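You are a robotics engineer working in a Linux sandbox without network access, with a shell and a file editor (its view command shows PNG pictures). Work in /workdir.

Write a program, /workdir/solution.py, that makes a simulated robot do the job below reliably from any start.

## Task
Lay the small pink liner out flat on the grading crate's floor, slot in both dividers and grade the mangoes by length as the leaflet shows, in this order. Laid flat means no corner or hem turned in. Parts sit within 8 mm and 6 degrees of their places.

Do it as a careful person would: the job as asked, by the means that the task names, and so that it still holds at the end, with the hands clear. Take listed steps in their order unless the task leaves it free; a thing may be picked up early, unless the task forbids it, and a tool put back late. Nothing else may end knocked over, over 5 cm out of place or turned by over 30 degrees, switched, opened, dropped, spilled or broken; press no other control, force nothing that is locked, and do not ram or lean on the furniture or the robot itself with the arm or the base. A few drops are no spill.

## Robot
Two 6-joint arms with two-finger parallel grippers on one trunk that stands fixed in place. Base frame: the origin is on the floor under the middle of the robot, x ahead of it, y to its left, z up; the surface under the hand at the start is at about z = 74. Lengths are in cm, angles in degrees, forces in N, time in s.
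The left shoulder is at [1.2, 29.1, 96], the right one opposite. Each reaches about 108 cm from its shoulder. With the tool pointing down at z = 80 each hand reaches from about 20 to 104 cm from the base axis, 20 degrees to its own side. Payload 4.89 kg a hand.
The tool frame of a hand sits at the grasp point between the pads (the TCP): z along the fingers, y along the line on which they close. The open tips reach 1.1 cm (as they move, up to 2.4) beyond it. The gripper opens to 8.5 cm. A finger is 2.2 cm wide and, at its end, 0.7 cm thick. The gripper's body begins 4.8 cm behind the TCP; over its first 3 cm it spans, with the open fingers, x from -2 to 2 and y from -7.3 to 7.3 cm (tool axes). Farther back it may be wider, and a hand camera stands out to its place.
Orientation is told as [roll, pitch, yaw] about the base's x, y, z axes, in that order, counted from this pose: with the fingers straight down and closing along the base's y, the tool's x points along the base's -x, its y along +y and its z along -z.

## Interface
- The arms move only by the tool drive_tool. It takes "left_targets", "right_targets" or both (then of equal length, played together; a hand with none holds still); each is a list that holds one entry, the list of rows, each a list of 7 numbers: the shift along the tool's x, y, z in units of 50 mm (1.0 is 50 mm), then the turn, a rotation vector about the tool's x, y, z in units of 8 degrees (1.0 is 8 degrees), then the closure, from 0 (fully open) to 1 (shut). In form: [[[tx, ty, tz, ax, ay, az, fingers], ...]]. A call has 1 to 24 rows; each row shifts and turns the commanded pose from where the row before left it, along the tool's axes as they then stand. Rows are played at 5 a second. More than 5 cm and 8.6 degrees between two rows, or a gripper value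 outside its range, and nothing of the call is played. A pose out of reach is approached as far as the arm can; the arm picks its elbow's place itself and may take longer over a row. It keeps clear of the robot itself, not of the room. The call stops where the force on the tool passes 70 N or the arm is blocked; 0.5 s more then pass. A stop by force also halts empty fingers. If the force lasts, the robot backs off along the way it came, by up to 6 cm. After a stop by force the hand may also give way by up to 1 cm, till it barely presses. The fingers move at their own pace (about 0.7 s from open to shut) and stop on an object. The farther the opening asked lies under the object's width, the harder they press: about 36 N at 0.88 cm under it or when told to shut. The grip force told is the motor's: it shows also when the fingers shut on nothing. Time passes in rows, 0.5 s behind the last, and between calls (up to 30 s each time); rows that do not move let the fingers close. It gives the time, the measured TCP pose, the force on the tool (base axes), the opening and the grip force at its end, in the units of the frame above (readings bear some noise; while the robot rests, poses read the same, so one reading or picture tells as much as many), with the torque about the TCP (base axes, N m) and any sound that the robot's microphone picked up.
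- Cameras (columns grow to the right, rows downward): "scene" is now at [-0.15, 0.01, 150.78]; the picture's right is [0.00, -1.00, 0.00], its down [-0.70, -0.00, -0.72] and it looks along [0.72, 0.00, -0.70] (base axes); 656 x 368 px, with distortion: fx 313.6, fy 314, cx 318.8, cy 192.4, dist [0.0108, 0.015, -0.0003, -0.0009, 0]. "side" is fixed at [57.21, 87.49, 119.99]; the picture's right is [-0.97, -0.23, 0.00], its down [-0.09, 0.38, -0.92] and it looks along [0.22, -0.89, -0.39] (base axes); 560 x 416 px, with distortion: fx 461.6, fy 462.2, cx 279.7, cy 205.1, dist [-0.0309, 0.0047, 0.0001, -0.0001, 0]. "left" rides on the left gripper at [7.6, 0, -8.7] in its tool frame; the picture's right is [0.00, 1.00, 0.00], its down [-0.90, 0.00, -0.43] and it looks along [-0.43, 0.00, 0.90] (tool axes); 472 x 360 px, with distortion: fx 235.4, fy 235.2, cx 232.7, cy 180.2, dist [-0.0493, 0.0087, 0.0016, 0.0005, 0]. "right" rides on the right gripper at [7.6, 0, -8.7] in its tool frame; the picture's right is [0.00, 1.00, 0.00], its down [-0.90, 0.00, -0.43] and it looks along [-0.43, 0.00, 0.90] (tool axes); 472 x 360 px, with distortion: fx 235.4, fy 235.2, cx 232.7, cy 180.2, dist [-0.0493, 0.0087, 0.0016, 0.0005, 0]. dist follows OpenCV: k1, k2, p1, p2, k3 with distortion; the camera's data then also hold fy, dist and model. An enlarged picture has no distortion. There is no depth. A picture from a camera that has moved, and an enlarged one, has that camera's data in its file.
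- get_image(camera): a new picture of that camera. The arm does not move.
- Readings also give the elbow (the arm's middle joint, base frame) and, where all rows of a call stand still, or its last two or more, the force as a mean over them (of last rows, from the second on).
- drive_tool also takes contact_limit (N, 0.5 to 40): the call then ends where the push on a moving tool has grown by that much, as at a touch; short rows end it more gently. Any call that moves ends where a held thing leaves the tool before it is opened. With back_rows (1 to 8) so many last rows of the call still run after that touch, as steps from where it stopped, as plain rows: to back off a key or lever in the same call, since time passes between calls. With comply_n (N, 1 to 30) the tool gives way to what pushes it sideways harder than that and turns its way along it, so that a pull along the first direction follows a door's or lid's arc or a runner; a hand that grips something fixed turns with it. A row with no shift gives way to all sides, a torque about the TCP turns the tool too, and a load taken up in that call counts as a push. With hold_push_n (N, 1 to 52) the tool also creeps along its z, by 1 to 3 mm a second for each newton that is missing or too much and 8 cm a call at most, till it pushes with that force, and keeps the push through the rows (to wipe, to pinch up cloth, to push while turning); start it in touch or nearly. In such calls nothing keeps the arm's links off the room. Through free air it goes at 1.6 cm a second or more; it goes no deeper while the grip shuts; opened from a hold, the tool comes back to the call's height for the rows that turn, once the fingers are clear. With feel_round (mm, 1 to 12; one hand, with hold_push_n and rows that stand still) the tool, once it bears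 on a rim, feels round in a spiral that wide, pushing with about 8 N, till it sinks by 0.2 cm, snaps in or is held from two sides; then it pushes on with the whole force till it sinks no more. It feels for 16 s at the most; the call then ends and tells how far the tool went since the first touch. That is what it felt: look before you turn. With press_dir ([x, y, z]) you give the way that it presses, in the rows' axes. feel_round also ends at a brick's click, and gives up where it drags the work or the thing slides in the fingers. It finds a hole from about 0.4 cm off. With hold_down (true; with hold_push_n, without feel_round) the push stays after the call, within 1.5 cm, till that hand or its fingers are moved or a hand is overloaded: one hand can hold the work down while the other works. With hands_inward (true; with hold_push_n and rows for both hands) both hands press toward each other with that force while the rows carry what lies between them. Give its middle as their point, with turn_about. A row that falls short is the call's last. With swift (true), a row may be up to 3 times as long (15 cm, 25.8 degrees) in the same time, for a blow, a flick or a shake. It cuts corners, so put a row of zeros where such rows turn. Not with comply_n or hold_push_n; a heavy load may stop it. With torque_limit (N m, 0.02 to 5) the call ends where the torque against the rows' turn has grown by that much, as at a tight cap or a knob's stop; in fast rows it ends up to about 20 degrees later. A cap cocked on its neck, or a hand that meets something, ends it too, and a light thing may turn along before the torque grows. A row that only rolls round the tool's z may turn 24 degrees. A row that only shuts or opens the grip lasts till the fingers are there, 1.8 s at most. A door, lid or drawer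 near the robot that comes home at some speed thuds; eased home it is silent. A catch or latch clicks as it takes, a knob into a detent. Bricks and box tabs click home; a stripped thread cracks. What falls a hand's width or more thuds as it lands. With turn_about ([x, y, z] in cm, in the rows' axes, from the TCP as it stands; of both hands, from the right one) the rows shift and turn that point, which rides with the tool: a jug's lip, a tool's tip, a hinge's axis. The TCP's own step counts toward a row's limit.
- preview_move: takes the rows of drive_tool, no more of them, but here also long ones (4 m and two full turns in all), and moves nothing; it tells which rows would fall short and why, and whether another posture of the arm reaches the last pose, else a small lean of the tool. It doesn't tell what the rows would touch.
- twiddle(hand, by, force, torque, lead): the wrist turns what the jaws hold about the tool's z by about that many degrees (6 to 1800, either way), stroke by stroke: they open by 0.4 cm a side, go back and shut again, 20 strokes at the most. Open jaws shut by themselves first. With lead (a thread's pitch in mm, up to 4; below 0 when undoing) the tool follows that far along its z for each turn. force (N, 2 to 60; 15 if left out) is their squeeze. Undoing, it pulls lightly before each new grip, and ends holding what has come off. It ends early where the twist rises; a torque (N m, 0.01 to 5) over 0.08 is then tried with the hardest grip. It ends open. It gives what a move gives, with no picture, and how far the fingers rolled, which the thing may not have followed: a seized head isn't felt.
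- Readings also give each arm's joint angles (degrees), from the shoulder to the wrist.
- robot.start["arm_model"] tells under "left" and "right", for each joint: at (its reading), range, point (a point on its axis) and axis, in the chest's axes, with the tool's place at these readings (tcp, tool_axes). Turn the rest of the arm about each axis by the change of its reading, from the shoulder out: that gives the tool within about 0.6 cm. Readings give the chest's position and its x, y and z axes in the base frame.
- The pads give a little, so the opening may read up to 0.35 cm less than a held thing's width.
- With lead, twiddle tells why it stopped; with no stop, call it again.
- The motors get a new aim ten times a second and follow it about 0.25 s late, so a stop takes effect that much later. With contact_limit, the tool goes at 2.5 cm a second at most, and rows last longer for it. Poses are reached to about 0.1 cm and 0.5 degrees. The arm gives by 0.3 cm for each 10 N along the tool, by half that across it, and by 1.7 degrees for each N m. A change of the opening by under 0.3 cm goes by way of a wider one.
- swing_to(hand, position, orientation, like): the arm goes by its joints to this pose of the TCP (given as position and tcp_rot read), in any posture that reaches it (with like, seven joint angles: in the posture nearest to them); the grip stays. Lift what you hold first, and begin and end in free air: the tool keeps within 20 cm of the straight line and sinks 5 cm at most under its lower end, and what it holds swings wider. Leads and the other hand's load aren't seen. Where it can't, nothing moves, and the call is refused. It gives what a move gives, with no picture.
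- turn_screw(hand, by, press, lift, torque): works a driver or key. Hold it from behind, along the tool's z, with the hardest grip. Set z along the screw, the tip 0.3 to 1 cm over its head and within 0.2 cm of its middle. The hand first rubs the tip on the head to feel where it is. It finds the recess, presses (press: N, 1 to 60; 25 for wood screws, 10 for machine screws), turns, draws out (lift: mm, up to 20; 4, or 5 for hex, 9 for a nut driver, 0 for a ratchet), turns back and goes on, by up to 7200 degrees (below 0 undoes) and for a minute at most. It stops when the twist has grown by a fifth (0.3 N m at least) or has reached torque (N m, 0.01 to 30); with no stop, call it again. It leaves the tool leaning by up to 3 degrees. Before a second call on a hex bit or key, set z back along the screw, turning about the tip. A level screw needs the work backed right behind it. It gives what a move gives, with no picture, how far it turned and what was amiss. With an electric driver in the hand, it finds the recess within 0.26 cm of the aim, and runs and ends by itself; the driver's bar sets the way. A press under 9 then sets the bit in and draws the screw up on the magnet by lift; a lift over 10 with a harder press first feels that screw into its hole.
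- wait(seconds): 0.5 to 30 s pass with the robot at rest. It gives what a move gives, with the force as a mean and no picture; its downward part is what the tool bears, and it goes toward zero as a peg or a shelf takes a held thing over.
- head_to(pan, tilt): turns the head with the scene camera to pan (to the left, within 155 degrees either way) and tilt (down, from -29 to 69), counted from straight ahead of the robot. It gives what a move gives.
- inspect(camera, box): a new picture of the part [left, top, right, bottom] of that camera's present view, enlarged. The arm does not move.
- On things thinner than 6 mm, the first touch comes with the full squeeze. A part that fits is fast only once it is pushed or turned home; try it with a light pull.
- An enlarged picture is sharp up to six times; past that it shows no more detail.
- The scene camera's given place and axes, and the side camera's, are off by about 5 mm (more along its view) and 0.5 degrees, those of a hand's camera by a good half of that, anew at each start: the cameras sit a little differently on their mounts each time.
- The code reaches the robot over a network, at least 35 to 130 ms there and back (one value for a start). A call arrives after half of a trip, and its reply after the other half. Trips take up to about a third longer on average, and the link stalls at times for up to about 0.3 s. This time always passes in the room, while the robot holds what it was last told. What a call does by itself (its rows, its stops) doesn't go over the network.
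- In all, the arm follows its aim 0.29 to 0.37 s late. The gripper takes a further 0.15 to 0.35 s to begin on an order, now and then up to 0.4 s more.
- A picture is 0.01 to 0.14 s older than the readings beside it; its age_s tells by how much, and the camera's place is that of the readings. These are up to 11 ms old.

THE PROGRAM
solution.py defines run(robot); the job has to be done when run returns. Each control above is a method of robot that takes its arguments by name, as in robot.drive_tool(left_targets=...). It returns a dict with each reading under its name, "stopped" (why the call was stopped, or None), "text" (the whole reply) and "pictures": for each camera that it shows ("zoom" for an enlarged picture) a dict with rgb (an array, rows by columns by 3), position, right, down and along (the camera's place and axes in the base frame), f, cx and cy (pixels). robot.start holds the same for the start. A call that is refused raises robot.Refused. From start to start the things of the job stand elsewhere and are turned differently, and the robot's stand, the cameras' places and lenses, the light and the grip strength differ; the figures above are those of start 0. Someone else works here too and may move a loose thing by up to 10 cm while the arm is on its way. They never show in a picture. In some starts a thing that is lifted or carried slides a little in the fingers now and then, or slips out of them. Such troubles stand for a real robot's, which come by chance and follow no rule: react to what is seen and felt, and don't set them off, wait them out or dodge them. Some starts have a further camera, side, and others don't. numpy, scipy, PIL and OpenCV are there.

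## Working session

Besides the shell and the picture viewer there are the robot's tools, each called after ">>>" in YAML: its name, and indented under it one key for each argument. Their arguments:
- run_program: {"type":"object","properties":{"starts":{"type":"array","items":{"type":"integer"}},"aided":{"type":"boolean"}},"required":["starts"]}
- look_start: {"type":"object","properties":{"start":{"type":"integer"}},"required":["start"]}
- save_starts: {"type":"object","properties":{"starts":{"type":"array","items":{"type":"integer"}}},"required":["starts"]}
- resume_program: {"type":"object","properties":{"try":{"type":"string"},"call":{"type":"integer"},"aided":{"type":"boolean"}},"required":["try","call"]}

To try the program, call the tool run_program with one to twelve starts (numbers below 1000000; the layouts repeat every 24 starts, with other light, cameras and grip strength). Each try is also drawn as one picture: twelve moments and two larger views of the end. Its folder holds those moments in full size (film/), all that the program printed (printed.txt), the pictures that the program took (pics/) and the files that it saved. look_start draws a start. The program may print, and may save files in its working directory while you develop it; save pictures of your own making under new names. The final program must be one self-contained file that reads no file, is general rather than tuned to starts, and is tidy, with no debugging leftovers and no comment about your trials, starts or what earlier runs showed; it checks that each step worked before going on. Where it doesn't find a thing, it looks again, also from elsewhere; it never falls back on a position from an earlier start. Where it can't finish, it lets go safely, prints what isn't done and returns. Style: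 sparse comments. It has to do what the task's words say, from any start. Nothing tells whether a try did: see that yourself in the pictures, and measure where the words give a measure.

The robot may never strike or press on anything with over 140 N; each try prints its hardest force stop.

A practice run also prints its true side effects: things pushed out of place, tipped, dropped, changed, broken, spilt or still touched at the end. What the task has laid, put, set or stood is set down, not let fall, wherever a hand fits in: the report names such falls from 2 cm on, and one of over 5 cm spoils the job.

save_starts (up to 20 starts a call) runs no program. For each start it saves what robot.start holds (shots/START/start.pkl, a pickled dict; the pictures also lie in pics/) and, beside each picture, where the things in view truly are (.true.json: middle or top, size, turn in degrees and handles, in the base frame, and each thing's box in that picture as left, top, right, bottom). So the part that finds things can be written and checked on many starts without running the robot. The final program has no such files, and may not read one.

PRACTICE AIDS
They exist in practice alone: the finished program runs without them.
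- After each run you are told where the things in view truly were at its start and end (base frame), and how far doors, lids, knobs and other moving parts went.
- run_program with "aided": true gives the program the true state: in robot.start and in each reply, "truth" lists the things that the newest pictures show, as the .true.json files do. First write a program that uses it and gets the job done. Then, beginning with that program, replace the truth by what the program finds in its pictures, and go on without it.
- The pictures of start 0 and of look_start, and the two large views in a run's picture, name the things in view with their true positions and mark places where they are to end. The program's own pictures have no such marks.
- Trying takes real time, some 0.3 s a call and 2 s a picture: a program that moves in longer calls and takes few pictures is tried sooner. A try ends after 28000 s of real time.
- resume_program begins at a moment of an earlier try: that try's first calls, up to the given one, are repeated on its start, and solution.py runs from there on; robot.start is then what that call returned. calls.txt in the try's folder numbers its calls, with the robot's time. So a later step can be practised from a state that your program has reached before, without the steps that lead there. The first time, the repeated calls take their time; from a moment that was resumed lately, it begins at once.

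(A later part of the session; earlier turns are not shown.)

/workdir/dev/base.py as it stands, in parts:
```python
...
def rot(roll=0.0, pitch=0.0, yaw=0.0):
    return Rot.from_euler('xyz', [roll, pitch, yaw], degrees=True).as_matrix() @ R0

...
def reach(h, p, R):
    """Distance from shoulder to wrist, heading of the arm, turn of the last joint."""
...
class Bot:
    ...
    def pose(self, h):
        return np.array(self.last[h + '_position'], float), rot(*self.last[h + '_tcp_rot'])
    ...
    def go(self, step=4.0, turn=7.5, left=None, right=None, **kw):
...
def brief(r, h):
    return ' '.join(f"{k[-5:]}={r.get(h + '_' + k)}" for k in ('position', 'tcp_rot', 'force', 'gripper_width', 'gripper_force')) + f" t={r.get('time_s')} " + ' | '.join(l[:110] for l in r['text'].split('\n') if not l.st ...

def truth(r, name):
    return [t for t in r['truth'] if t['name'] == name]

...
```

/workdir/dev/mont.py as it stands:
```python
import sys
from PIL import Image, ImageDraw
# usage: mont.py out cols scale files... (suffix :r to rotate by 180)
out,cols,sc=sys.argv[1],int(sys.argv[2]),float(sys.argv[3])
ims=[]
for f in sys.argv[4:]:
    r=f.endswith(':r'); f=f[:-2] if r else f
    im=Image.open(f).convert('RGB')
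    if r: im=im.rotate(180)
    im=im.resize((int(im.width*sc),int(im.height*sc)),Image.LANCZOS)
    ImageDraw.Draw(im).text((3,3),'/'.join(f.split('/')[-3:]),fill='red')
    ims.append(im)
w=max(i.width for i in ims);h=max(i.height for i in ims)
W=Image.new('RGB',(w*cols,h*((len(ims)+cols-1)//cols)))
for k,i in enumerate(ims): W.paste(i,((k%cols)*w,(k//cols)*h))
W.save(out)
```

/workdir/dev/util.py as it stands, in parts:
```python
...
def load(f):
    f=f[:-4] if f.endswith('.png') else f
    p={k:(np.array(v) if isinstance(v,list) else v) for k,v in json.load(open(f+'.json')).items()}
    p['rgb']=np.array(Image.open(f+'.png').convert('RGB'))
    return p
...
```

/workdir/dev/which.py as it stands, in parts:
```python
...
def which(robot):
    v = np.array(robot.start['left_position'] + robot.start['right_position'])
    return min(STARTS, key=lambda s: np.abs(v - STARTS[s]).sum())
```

>>> run_program:
  starts: [0,20,23]
  aided: true

```text
start 0: the program ran to its end; ended at 53 s after 33 calls; force stops 0; side effects: none; picture: runs/012_start0/film.png
truly, at the start (base frame, cm): small pink liner middle [80.0, 40.5, 74.1], its own corners [[63.9, 29.5, 74.0], [96.8, 30.7, 74.0], [96.1, 51.5, 74.0], [63.1, 50.4, 74.0]], 100% lying open; grading crate's floor top [79.0, -3.0, 74.8], turned -90.0 degrees; crate divider middle [88.2, 25.7, 79.1], turned -6.0 degrees; crate divider middle [87.8, 22.1, 79.1], turned -6.0 degrees; long netted mango middle [69.4, -30.0, 76.5], turned 7.0 degrees; long netted mango middle [96.4, -39.7, 76.5], turned 174.0 degrees; long netted mango middle [80.7, -50.7, 76.5], turned -21.0 degrees; medium netted mango middle [84.3, -30.4, 76.3], turned -176.0 degrees; medium netted mango middle [68.1, -39.0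, 76.3], turned -3.0 degrees; medium netted mango middle [98.2, -51.1, 76.3], turned 7.0 degrees; short netted mango middle [105.5, -20.4, 76.1], turned 14.0 degrees; short netted mango middle [80.2, -39.7, 76.1], turned 180.0 degrees; short netted mango middle [65.8, -50.4, 76.1], turned 164.0 degrees; grading crate middle [79.0, -3.0, 79.5], turned -90.0 degrees
truly, at the end (base frame, cm): small pink liner middle [67.5, 40.5, 74.1], its own corners [[51.4, 29.6, 73.6], [84.4, 30.6, 74.0], [83.6, 51.5, 74.0], [50.7, 50.4, 73.4]], 100% lying open; grading crate's floor top [79.0, -2.1, 74.8], turned -90.0 degrees; crate divider middle [88.2, 25.7, 79.1], turned -6.0 degrees; crate divider middle [87.8, 22.1, 79.1], turned -6.0 degrees; long netted mango middle [69.4, -30.0, 76.5], turned 7.0 degrees; long netted mango middle [96.4, -39.7, 76.5], turned 174.0 degrees; long netted mango middle [80.7, -50.7, 76.5], turned -21.0 degrees; medium netted mango middle [84.3, -30.4, 76.3], turned -176.0 degrees; medium netted mango middle [68.1, -39.0, 76.3], turned -3.0 degrees; medium netted mango middle [98.2, -51.1, 76.3], turned 7.0 degrees; short netted mango middle [105.5, -20.4, 76.1], turned 14.0 degrees; short netted mango middle [80.2, -39.7, 76.1], turned 180.0 degrees; short netted mango middle [65.8, -50.4, 76.1], turned 164.0 degrees; grading crate middle [79.0, -2.1, 79.5], turned -90.0 degrees; divider holder middle [88.0, 23.9, 75.1], turned -6.0 degrees; grading leaflet middle [112.8, 6.5, 87.3], turned -89.0 degrees
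ition=[63.5, 40.45, 75.16] p_rot=[0.0, -0.1, 0.1] force=[1.7, 0.8, 2.3] width=8.54 force=0.5 t=9.5 
slid [63.38, 40.46, 85.0] [[51.4, 29.6, 73.6], [84.4, 30.6, 74.0], [83.6, 51.5, 74.0], [50.7, 50.4, 73.4]] 74.6 1.0  
ition=[49.92, 40.1, 85.89] p_rot=[-48.3, 0.0, 72.3] force=[-0.6, 0.6, -1.4] width=8.54 force=0.1 t=14.5 left hand out of reach, approached as far as the arm can: row 13 (row 13: the arm would meet the robot's body; [-37.4, 20.5, 0.0, 159.4, 212.5, 52.2, 46.3]
around [51.19, 40.07, 81.18] [[51.4, 29.6, 73.6], [84.4, 30.6, 74.0], [83.6, 51.5, 74.0], [50.7, 50.4, 73.4]] 74.6 1.0 REACH 
ition=[51.2, 40.07, 81.18] p_rot=[-53.6, -0.1, 80.7] force=[-0.2, 0.2, 1.2] width=0.0 force=28.3 t=18.2 
shut [51.2, 40.07, 81.18] [[51.4, 29.6, 73.6], [84.4, 30.6, 74.0], [83.6, 51.5, 74.0], [50.7, 50.4, 73.4]] 74.6 1.0  
lift [62.54, 40.02, 99.97] [[51.4, 29.6, 73.6], [84.4, 30.6, 74.0], [83.6, 51.5, 74.0], [50.7, 50.4, 73.4]] 74.6 1.0  
hang [68.55, 39.87, 118.05] [[51.4, 29.6, 73.6], [84.4, 30.6, 74.0], [83.6, 51.5, 74.0], [50.7, 50.4, 73.4]] 74.6 1.0  
over [79.0, 7.99, 117.96] [[51.4, 29.6, 73.6], [84.4, 30.6, 74.0], [83.6, 51.5, 74.0], [50.7, 50.4, 73.4]] 74.6 1.0  
over [79.0, 7.99, 117.96] [[51.4, 29.6, 73.6], [84.4, 30.6, 74.0], [83.6, 51.5, 74.0], [50.7, 50.4, 73.4]] 74.6 1.0  
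tip [  5.    33.06 -43.96]
touch [76.9, -15.25, 111.9] [[51.4, 29.6, 73.6], [84.4, 30.6, 74.0], [83.6, 51.5, 74.0], [50.7, 50.4, 73.4]] 74.6 1.0  
lay 0.33 [78.95, -21.35, 107.5] [[51.4, 29.6, 73.6], [84.4, 30.6, 74.0], [83.6, 51.5, 74.0], [50.7, 50.4, 73.4]] 74.6 1.0  
lay 0.66 [78.99, -0.95, 95.76] [[51.4, 29.6, 73.6], [84.4, 30.6, 74.0], [83.6, 51.5, 74.0], [50.7, 50.4, 73.4]] 74.6 1.0  
lay 1 [79.03, 9.52, 83.75] [[51.4, 29.6, 73.6], [84.4, 30.6, 74.0], [83.6, 51.5, 74.0], [50.7, 50.4, 73.4]] 74.6 1.0  
open [79.05, 9.49, 83.83] [[51.4, 29.6, 73.6], [84.4, 30.6, 74.0], [83.6, 51.5, 74.0], [50.7, 50.4, 73.4]] 74.6 1.0  
back [79.06, 13.51, 90.62] [[51.4, 29.6, 73.6], [84.4, 30.6, 74.0], [83.6, 51.5, 74.0], [50.7, 50.4, 73.4]] 74.6 1.0  
end [71.96, -2.94, 99.97] [[51.4, 29.6, 73.6], [84.4, 30.6, 74.0], [83.6, 51.5, 74.0], [50.7, 50.4, 73.4]] 74.6 1.0

start 20: the program ran to its end; ended at 51 s after 32 calls; force stops 0; side effects: none; picture: runs/012_start20/film.png
truly, at the start (base frame, cm): small pink liner middle [80.0, 40.5, 74.1], its own corners [[63.9, 29.5, 74.0], [96.9, 30.6, 74.0], [96.1, 51.5, 74.0], [63.2, 50.4, 74.0]], 100% lying open; grading crate's floor top [79.0, -3.0, 74.8], turned -90.0 degrees; crate divider middle [79.9, 25.5, 79.1], turned 4.0 degrees; crate divider middle [80.1, 21.9, 79.1], turned 4.0 degrees; long netted mango middle [70.2, -30.6, 76.5], turned 2.0 degrees; long netted mango middle [94.2, -39.1, 76.5], turned -176.0 degrees; long netted mango middle [80.4, -49.3, 76.5], turned -5.0 degrees; medium netted mango middle [84.3, -30.2, 76.3], turned -178.0 degrees; medium netted mango middle [67.7, -39.0, 76.3], turned -5.0 degrees; medium netted mango middle [95.9, -47.5, 76.3], turned 6.0 degrees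; short netted mango middle [98.0, -30.5, 76.1], turned -12.0 degrees; short netted mango middle [81.4, -38.7, 76.1], turned 178.0 degrees; short netted mango middle [66.8, -52.0, 76.1], turned -165.0 degrees; divider holder middle [80.0, 23.7, 75.1], turned 4.0 degrees; grading crate middle [79.0, -3.0, 79.5], turned -90.0 degrees
truly, at the end (base frame, cm): small pink liner middle [76.6, -0.4, 77.5], its own corners [[79.9, 15.7, 80.1], [83.9, -15.5, 77.5], [73.2, -14.4, 84.5], [78.1, 15.4, 82.7]], 51% lying open; grading crate's floor top [79.0, -2.2, 74.8], turned -90.0 degrees; crate divider middle [79.9, 25.5, 79.1], turned 4.0 degrees; crate divider middle [80.1, 21.9, 79.1], turned 4.0 degrees; long netted mango middle [70.2, -30.6, 76.5], turned 2.0 degrees; long netted mango middle [94.2, -39.1, 76.5], turned -176.0 degrees; long netted mango middle [80.4, -49.3, 76.5], turned -5.0 degrees; medium netted mango middle [84.3, -30.2, 76.3], turned -178.0 degrees; medium netted mango middle [67.7, -39.0, 76.3], turned -5.0 degrees; medium netted mango middle [95.9, -47.5, 76.3], turned 6.0 degrees; short netted mango middle [98.0, -30.5, 76.1], turned -12.0 degrees; short netted mango middle [81.4, -38.7, 76.1], turned 178.0 degrees; short netted mango middle [66.8, -52.0, 76.1], turned -165.0 degrees; grading crate middle [79.0, -2.2, 79.5], turned -90.0 degrees; divider holder middle [80.0, 23.7, 75.1], turned 4.0 degrees; grading leaflet middle [106.5, -1.9, 87.3], turned -94.0 degrees
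ition=[63.63, 40.64, 75.15] p_rot=[0.0, -0.1, 0.0] force=[0.9, -0.5, 2.7] width=8.51 force=0.1 t=9.3 
slid [63.55, 40.47, 85.04] [[51.5, 29.7, 73.6], [84.4, 30.7, 74.0], [83.7, 51.6, 74.0], [50.7, 50.5, 73.5]] 74.6 1.0  
ition=[48.37, 40.33, 86.44] p_rot=[-40.6, 0.0, 81.2] force=[0.6, 0.9, 0.3] width=8.51 force=0.0 t=14.2 left hand out of reach, approached as far as the arm can: row 13 (row 13: the arm would meet the robot's body; [-31.5, 10.0, 0.0, 159.0, 202.2, 65.1, 57.2]
around [52.63, 40.11, 76.42] [[51.5, 29.7, 73.6], [84.4, 30.7, 74.0], [83.7, 51.6, 74.0], [50.7, 50.5, 73.5]] 74.6 1.0  
ition=[52.63, 40.11, 76.42] p_rot=[-44.8, 0.0, 89.8] force=[0.8, 0.4, 0.1] width=0.16 force=28.2 t=18.7 
shut [52.63, 40.11, 76.42] [[54.0, 29.8, 73.7], [86.8, 33.1, 74.2], [84.3, 53.7, 76.9], [52.1, 48.7, 72.2]] 76.9 0.98  
lift [62.5, 39.91, 100.59] [[63.4, 29.6, 98.0], [85.2, 34.7, 74.0], [80.3, 55.1, 74.0], [60.9, 49.8, 100.1]] 100.3 0.65  
hang [68.58, 40.13, 117.84] [[68.6, 30.0, 115.0], [74.7, 36.4, 83.3], [77.5, 56.5, 87.9], [70.4, 50.0, 119.5]] 119.5 0.22  
over [78.9, 8.09, 117.83] [[68.8, 8.8, 114.9], [80.4, 16.3, 85.0], [95.4, 2.2, 87.8], [87.9, 3.8, 119.9]] 119.9 0.22  
over [78.9, 8.09, 117.83] [[68.8, 8.8, 114.9], [80.4, 16.3, 85.0], [95.4, 2.2, 87.8], [87.8, 3.8, 119.9]] 119.9 0.22  
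tip [  9.     1.16 -31.43]
touch [69.87, -17.07, 106.91] [[59.8, -17.0, 104.0], [73.9, -10.1, 75.2], [85.0, -20.1, 84.3], [79.8, -18.3, 106.8]] 107.0 0.23  
lay 0.33 [79.15, -4.61, 98.74] [[81.7, 1.8, 93.9], [90.9, -7.6, 74.9], [88.6, -20.3, 83.7], [82.9, 2.0, 93.5]] 98.0 0.25  
lay 0.66 [78.92, 4.75, 90.7] [[81.1, 9.5, 85.8], [90.6, -12.9, 74.8], [85.5, -17.1, 82.2], [80.8, 10.4, 83.2]] 89.9 0.3  
lay 1 [79.04, 9.58, 82.55] [[80.6, 12.7, 77.6], [86.4, -18.5, 74.8], [89.0, -18.9, 80.7], [80.5, 11.6, 74.8]] 83.0 0.35  
open [79.0, 9.56, 82.47] [[80.1, 12.9, 75.7], [84.5, -19.1, 74.8], [87.6, -18.4, 83.1], [83.6, 11.9, 74.8]] 84.8 0.35  
back [78.93, 12.27, 90.0] [[79.9, 15.7, 80.1], [83.9, -15.5, 77.5], [72.0, -14.2, 84.4], [77.9, 15.3, 83.1]] 84.4 0.51  
end [71.95, -2.86, 100.13] [[79.9, 15.7, 80.1], [83.9, -15.5, 77.5], [73.2, -14.4, 84.5], [78.1, 15.4, 82.7]] 84.5 0.51

start 23: the program ran to its end; ended at 51 s after 33 calls; force stops 0; side effects: none; picture: runs/012_start23/film.png
truly, at the start (base frame, cm): small pink liner middle [80.0, 40.5, 74.1], its own corners [[63.9, 29.5, 74.0], [96.9, 30.6, 74.0], [96.1, 51.5, 74.0], [63.2, 50.4, 74.0]], 100% lying open; grading crate's floor top [79.0, -3.0, 74.8], turned -90.0 degrees; crate divider middle [81.6, 24.5, 79.1], turned -4.0 degrees; crate divider middle [81.4, 20.9, 79.1], turned -4.0 degrees; long netted mango middle [70.5, -29.2, 76.5], turned -5.0 degrees; long netted mango middle [94.4, -38.9, 76.5], turned -178.0 degrees; long netted mango middle [80.9, -50.4, 76.5], turned 4.0 degrees; medium netted mango middle [84.7, -28.3, 76.3], turned -172.0 degrees; medium netted mango middle [68.9, -39.5, 76.3], turned 4.0 degrees; medium netted mango middle [99.1, -49.7, 76.3],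 turned -9.0 degrees; short netted mango middle [99.7, -25.0, 76.1], turned -10.0 degrees; short netted mango middle [81.9, -37.9, 76.1], turned -179.0 degrees; short netted mango middle [66.5, -48.8, 76.1], turned 165.0 degrees; grading crate middle [79.0, -3.0, 79.5], turned -90.0 degrees; divider holder middle [81.5, 22.7, 75.1], turned -4.0 degrees
truly, at the end (base frame, cm): small pink liner middle [67.5, 40.4, 74.1], its own corners [[51.4, 29.5, 73.6], [84.3, 30.6, 74.0], [83.6, 51.4, 74.0], [50.6, 50.3, 73.5]], 100% lying open; grading crate's floor top [79.0, -2.4, 74.8], turned -90.0 degrees; crate divider middle [81.6, 24.5, 79.1], turned -4.0 degrees; crate divider middle [81.4, 20.9, 79.1], turned -4.0 degrees; long netted mango middle [70.5, -29.2, 76.5], turned -5.0 degrees; long netted mango middle [94.4, -38.9, 76.5], turned -178.0 degrees; long netted mango middle [80.9, -50.4, 76.5], turned 4.0 degrees; medium netted mango middle [84.7, -28.3, 76.3], turned -172.0 degrees; medium netted mango middle [68.9, -39.5, 76.3], turned 4.0 degrees; medium netted mango middle [99.1, -49.7, 76.3], turned -9.0 degrees; short netted mango middle [99.7, -25.0, 76.1], turned -10.0 degrees; short netted mango middle [81.9, -37.9, 76.1], turned -179.0 degrees; short netted mango middle [66.5, -48.8, 76.1], turned 165.0 degrees; grading crate middle [79.0, -2.4, 79.5], turned -90.0 degrees; divider holder middle [81.5, 22.7, 75.1], turned -4.0 degrees
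ition=[63.46, 40.45, 75.15] p_rot=[0.0, -0.1, 0.0] force=[0.2, -0.5, 2.5] width=8.51 force=0.4 t=9.0 
slid [63.54, 40.5, 85.09] [[51.4, 29.5, 73.6], [84.3, 30.6, 74.0], [83.6, 51.4, 74.0], [50.6, 50.3, 73.5]] 74.6 1.0  
ition=[50.31, 39.96, 85.01] p_rot=[-53.7, -0.2, 69.1] force=[-0.1, -0.9, -0.3] width=8.51 force=0.1 t=13.7 left hand out of reach, approached as far as the arm can: row 13 (row 13: the arm would meet the robot's body; [-40.9, 31.2, 0.0, 159.9, 223.9, 44.8, 42.1]
around [50.64, 39.95, 83.16] [[51.4, 29.5, 73.6], [84.3, 30.6, 74.0], [83.6, 51.4, 74.0], [50.6, 50.3, 73.5]] 74.6 1.0 REACH 
ition=[50.66, 39.99, 83.18] p_rot=[-56.7, -0.1, 72.8] force=[0.1, 0.6, 0.2] width=0.0 force=24.8 t=17.0 
shut [50.66, 39.99, 83.18] [[51.4, 29.5, 73.6], [84.3, 30.6, 74.0], [83.6, 51.4, 74.0], [50.6, 50.3, 73.5]] 74.6 1.0  
lift [62.71, 39.93, 99.01] [[51.4, 29.5, 73.6], [84.3, 30.6, 74.0], [83.6, 51.4, 74.0], [50.6, 50.3, 73.5]] 74.6 1.0  
hang [68.48, 39.77, 118.13] [[51.4, 29.5, 73.6], [84.3, 30.6, 74.0], [83.6, 51.4, 74.0], [50.6, 50.3, 73.5]] 74.6 1.0  
over [78.94, 8.28, 117.66] [[51.4, 29.5, 73.6], [84.3, 30.6, 74.0], [83.6, 51.4, 74.0], [50.6, 50.3, 73.5]] 74.6 1.0  
over [78.94, 8.28, 117.66] [[51.4, 29.5, 73.6], [84.3, 30.6, 74.0], [83.6, 51.4, 74.0], [50.6, 50.3, 73.5]] 74.6 1.0  
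tip [  5.01  32.72 -43.66]
touch [75.8, -23.91, 113.67] [[51.4, 29.5, 73.6], [84.3, 30.6, 74.0], [83.6, 51.4, 74.0], [50.6, 50.3, 73.5]] 74.6 1.0  
lay 0.33 [78.85, -21.32, 107.86] [[51.4, 29.5, 73.6], [84.3, 30.6, 74.0], [83.6, 51.4, 74.0], [50.6, 50.3, 73.5]] 74.6 1.0  
lay 0.66 [79.31, -0.63, 96.32] [[51.4, 29.5, 73.6], [84.3, 30.6, 74.0], [83.6, 51.4, 74.0], [50.6, 50.3, 73.5]] 74.6 1.0  
lay 1 [78.85, 9.3, 84.92] [[51.4, 29.5, 73.6], [84.3, 30.6, 74.0], [83.6, 51.4, 74.0], [50.6, 50.3, 73.5]] 74.6 1.0  
open [78.85, 9.27, 85.11] [[51.4, 29.5, 73.6], [84.3, 30.6, 74.0], [83.6, 51.4, 74.0], [50.6, 50.3, 73.5]] 74.6 1.0  
back [79.11, 14.62, 91.1] [[51.4, 29.5, 73.6], [84.3, 30.6, 74.0], [83.6, 51.4, 74.0], [50.6, 50.3, 73.5]] 74.6 1.0  
end [72.07, -2.98, 99.69] [[51.4, 29.5, 73.6], [84.3, 30.6, 74.0], [83.6, 51.4, 74.0], [50.6, 50.3, 73.5]] 74.6 1.0
```

View /workdir/runs/012_start20/film.png

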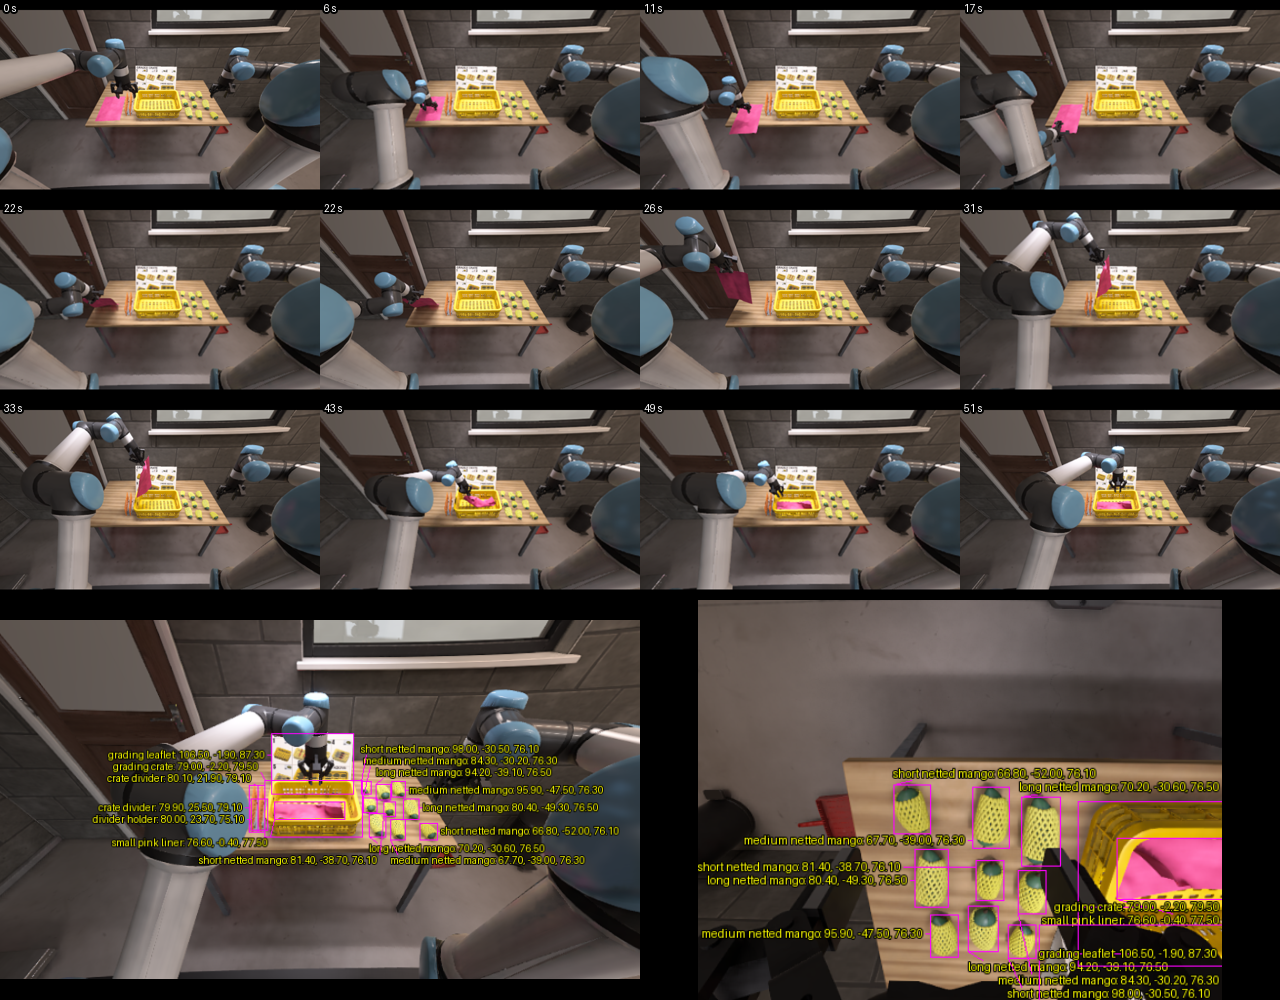

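```bash
cd /workdir; python3 dev/mont.py dev/m.png 4 0.8 $(ls runs/012_start20/pics/*.png | grep -v 000_ | sed 's/\(left.png\)/\1:r/'); python3 -c "
import pickle;s=pickle.load(open('shots/0/start.pkl','rb'));print(s['arm_model']['left'])"
```

```text
{'at': [20.4, 12.04, 0.0, 87.41, 99.45, 89.99, 20.43], 'range': [[-170.0, 170.0], [-95.0, 112.0], [0.0, 0.0], [2.0, 164.0], [-66.0, 273.0], [-170.0, 170.0], [-175.0, 175.0]], 'point': [[6.0, 42.0, 0.0], [1.19, 29.07, 0.0], [1.19, 29.07, 0.0], [14.06, 38.25, 41.57], [50.31, 24.77, 35.13], [45.88, 12.87, 35.13], [55.25, 9.38, 25.13]], 'axis': [[0.0, 0.0, -1.0], [0.3486, 0.9373, 0.0], [0.0, 0.0, 0.0], [0.3486, 0.9373, 0.0], [-0.3486, -0.9373, 0.0], [0.9373, -0.3486, -0.0001], [0.0001, 0.0002, 1.0]], 'slides': [False, False, False, False, False, False, False], 'tcp': [55.25, 9.38, 10.92], 'tool_axes': [[-1.0, -0.0004, 0.0001], [-0.0004, 1.0, -0.0002], [-0.0001, -0.0002, -1.0]]}
```

View /workdir/dev/m.png

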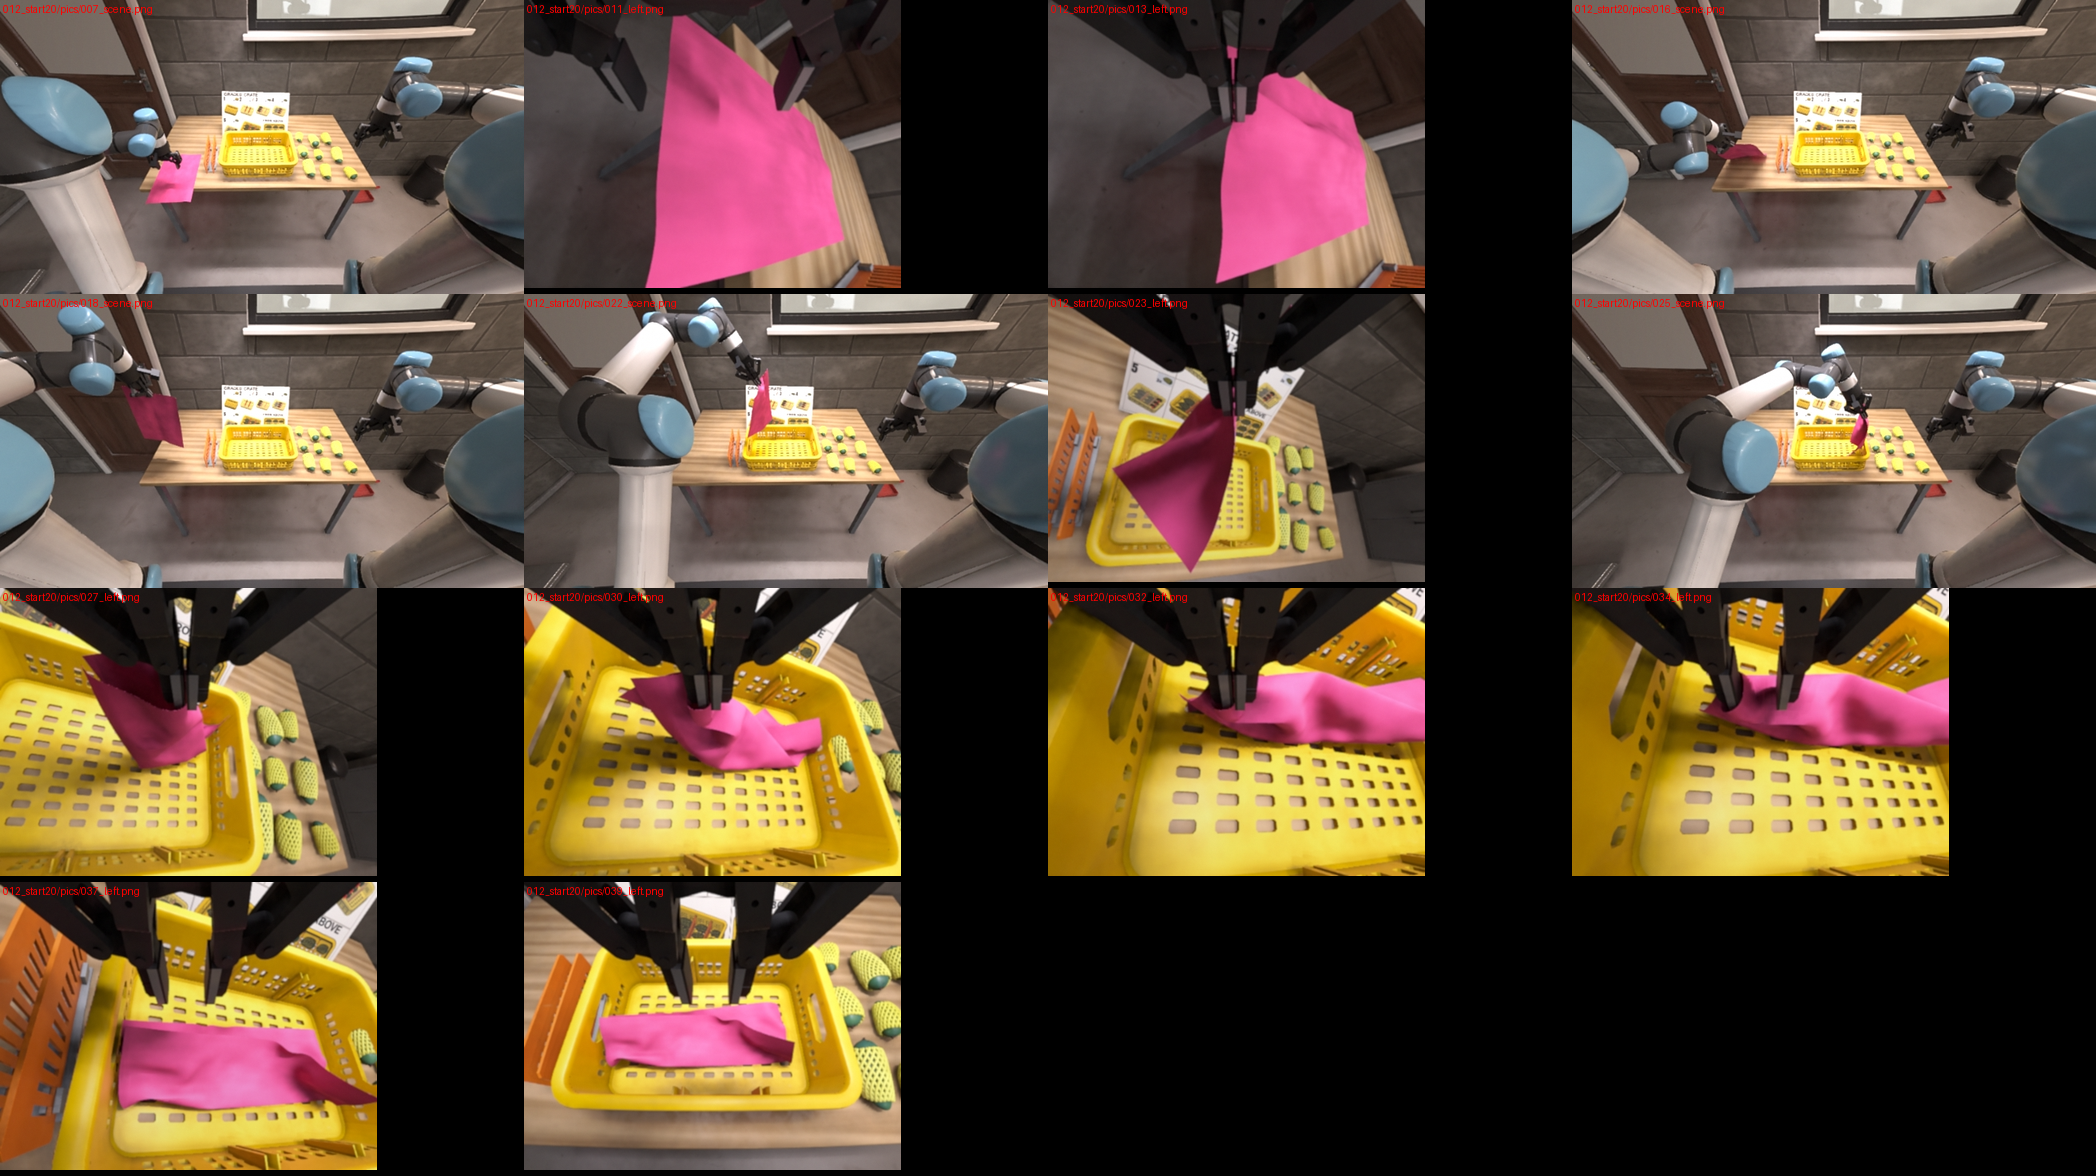

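```bash
cd /workdir; python3 - <<'E'
import sys; sys.path.insert(0,'dev')
from base import *
print('front grasp: dist/head/turn')
for y in (30.5,40.5):
  for tilt in (45,55,65):
    print(y,tilt,[(x,z,np.round(reach('left',[x,y,z],rot(-tilt,0,90))).astype(int).tolist()) for x,z in ((50,80),(50,75),(53,75),(55,77),(58,85))])
print('carry')
for tilt in (0,20,35,50):
  print(tilt,[((x,y),int(reach('left',[x,y,121],rot(-tilt,0,0))[0])) for x,y in ((70,40),(79,-3),(79,-13),(79,-23),(84,-8),(84,-18))])
  print(tilt,[((x,y),int(reach('left',[x,y,108],rot(-tilt,0,0))[0])) for x,y in ((79,-13),(79,-23),(84,-8),(84,-18))],[((x,y),int(reach('left',[x,y,z],rot(-tilt,0,85))[0])) for x,y,z in ((80,-18,121),(88,-18,108))])
E
```

```text
front grasp: dist/head/turn
30.5 45 [(50, 80, [20, 4, 87]), (50, 75, [22, 4, 87]), (53, 75, [25, 4, 87]), (55, 77, [26, 3, 88]), (58, 85, [27, 3, 88])]
30.5 55 [(50, 80, [20, 4, 87]), (50, 75, [23, 4, 87]), (53, 75, [26, 4, 88]), (55, 77, [26, 4, 88]), (58, 85, [26, 3, 88])]
30.5 65 [(50, 80, [22, 5, 88]), (50, 75, [26, 5, 88]), (53, 75, [28, 4, 88]), (55, 77, [28, 4, 88]), (58, 85, [27, 4, 88])]
40.5 45 [(50, 80, [17, 27, 71]), (50, 75, [19, 27, 71]), (53, 75, [22, 24, 73]), (55, 77, [23, 22, 74]), (58, 85, [25, 20, 76])]
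40.5 55 [(50, 80, [17, 30, 72]), (50, 75, [20, 30, 72]), (53, 75, [23, 26, 74]), (55, 77, [24, 24, 76]), (58, 85, [24, 22, 77])]
40.5 65 [(50, 80, [19, 33, 75]), (50, 75, [23, 33, 75]), (53, 75, [26, 29, 77]), (55, 77, [26, 26, 78]), (58, 85, [24, 23, 80])]
carry
0 [((70, 40), 72), ((79, -3), 89), ((79, -13), 94), ((79, -23), 99), ((84, -8), 95), ((84, -18), 100)]
0 [((79, -13), 88), ((79, -23), 94), ((84, -8), 89), ((84, -18), 94)] [((80, -18), 97), ((88, -18), 97)]
20 [((70, 40), 72), ((79, -3), 84), ((79, -13), 88), ((79, -23), 93), ((84, -8), 90), ((84, -18), 94)]
20 [((79, -13), 82), ((79, -23), 88), ((84, -8), 84), ((84, -18), 89)] [((80, -18), 89), ((88, -18), 89)]
35 [((70, 40), 71), ((79, -3), 80), ((79, -13), 84), ((79, -23), 89), ((84, -8), 86), ((84, -18), 90)]
35 [((79, -13), 78), ((79, -23), 83), ((84, -8), 80), ((84, -18), 85)] [((80, -18), 84), ((88, -18), 84)]
50 [((70, 40), 71), ((79, -3), 77), ((79, -13), 80), ((79, -23), 84), ((84, -8), 82), ((84, -18), 86)]
50 [((79, -13), 75), ((79, -23), 79), ((84, -8), 77), ((84, -18), 81)] [((80, -18), 79), ((88, -18), 80)]
```

```bash
cd /workdir; cat > dev/exp.py <<'E'

def G(w): return float(np.clip(1 - w / 8.54, 0, 1))
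def show(b, tag, cam='scene'):
    r = b.r.get_image(camera=cam)
    for t in truth(r, 'small pink liner'):
        print(tag, np.round(b.last['left_position'], 1).tolist(), t['own_corners'], t['lies_open'], 'REACH' if 'reach' in b.last['text'] else '', b.last['stopped'] or '')
        return np.array(t['own_corners'])

def run(robot):
    b = Bot(robot)
    s = which(robot)
    tilt, zt, carry, end = {0: (60, 76.5, 60, 30), 20: (70, 76, 50, 20), 23: (65, 76.5, 70, 40)}[s]
    c = np.array([80, 40.5]); R = rot(0, 0, 0)
    b.go(left=[([76, 40.5, 90], R, G(8.5)), ([76, 40.5, 77], R)], right=[([55, -45, 105], rot())])
    b.go(step=0.5, left=[([76, 40.5, 74], R)], contact_limit=2)
    r = b.go(step=1.0, left=[(None, None, None, 2), (b.pose('left')[0] + [-11, 0, 0], None)], hold_push_n=3)
    b.go(left=[(b.pose('left')[0] + [0, 0, 10], None)])
    K = show(b, 'slid')
    e = (K[0] + K[3]) / 2
    R = rot(-tilt, 0, 92)
    p = np.array([e[0] + 1.0, e[1], zt])
    r = b.go(left=[([p[0] + 2, p[1], 86], rot(-25, 0, 92)), ([p[0] - 1.5, p[1], 80.5], rot(-45, 0, 92)), (p + [-1.5, 0, -1], R)]); print(brief(r, 'left'), r['left_joint angles'])
    r = b.go(step=1.5, left=[(p, R)]); show(b, 'around', 'left')
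    r = b.go(left=[(None, None, 1, 5)]); print(brief(r, 'left')[:130]); show(b, 'shut', 'left')
    r = b.go(step=2, left=[(p + [3, 0, 8], R), (p + [10, 0, 22], rot(-(tilt + carry) / 2, 0, 92))]); show(b, 'lift')
    r = b.go(step=2, left=[([p[0] + 18, p[1], 120], rot(-carry, 0, 92)), (None, None, None, 5)]); show(b, 'hang')
    R = rot(-carry, 0, 0)
    r = b.go(step=2, turn=4, left=[([79, 6, 120], R), (None, None, None, 8)]); K = show(b, 'over'); show(b, 'over', 'left')
    off = (K[1] + K[2]) / 2 - b.pose('left')[0]
    print('tip', off)
    q = np.array([79, -3 - 12, 75.3]) - off
    r = b.go(step=1.5, left=[(q + [0, 4, 10], R), (q, R)]); show(b, 'touch', 'left')
    f = np.array([79, -3 + 12, 82.5 + (end - 20) * 0.14])
    for t in (0.2, 0.4, 0.7, 1):
        m = q + (f - q) * [1, 1 - (1 - t) ** 2, t]
        r = b.go(step=1.5, left=[(m, rot(-(carry + (end - carry) * t), 0, 0))]); show(b, f'lay {t}', 'left')
    r = b.go(left=[(None, None, G(2))]); show(b, 'open', 'left')
    p, R = b.pose('left')
    r = b.go(step=1, left=[(p - 8 * R[:, 2], R)]); show(b, 'back', 'left')
    r = b.go(left=[([72, -3, 100], rot())]); show(b, 'end', 'left')
E
(cat dev/base.py; echo; cat dev/which.py; echo; cat dev/exp.py) > solution.py
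```

```text
(no output)
```

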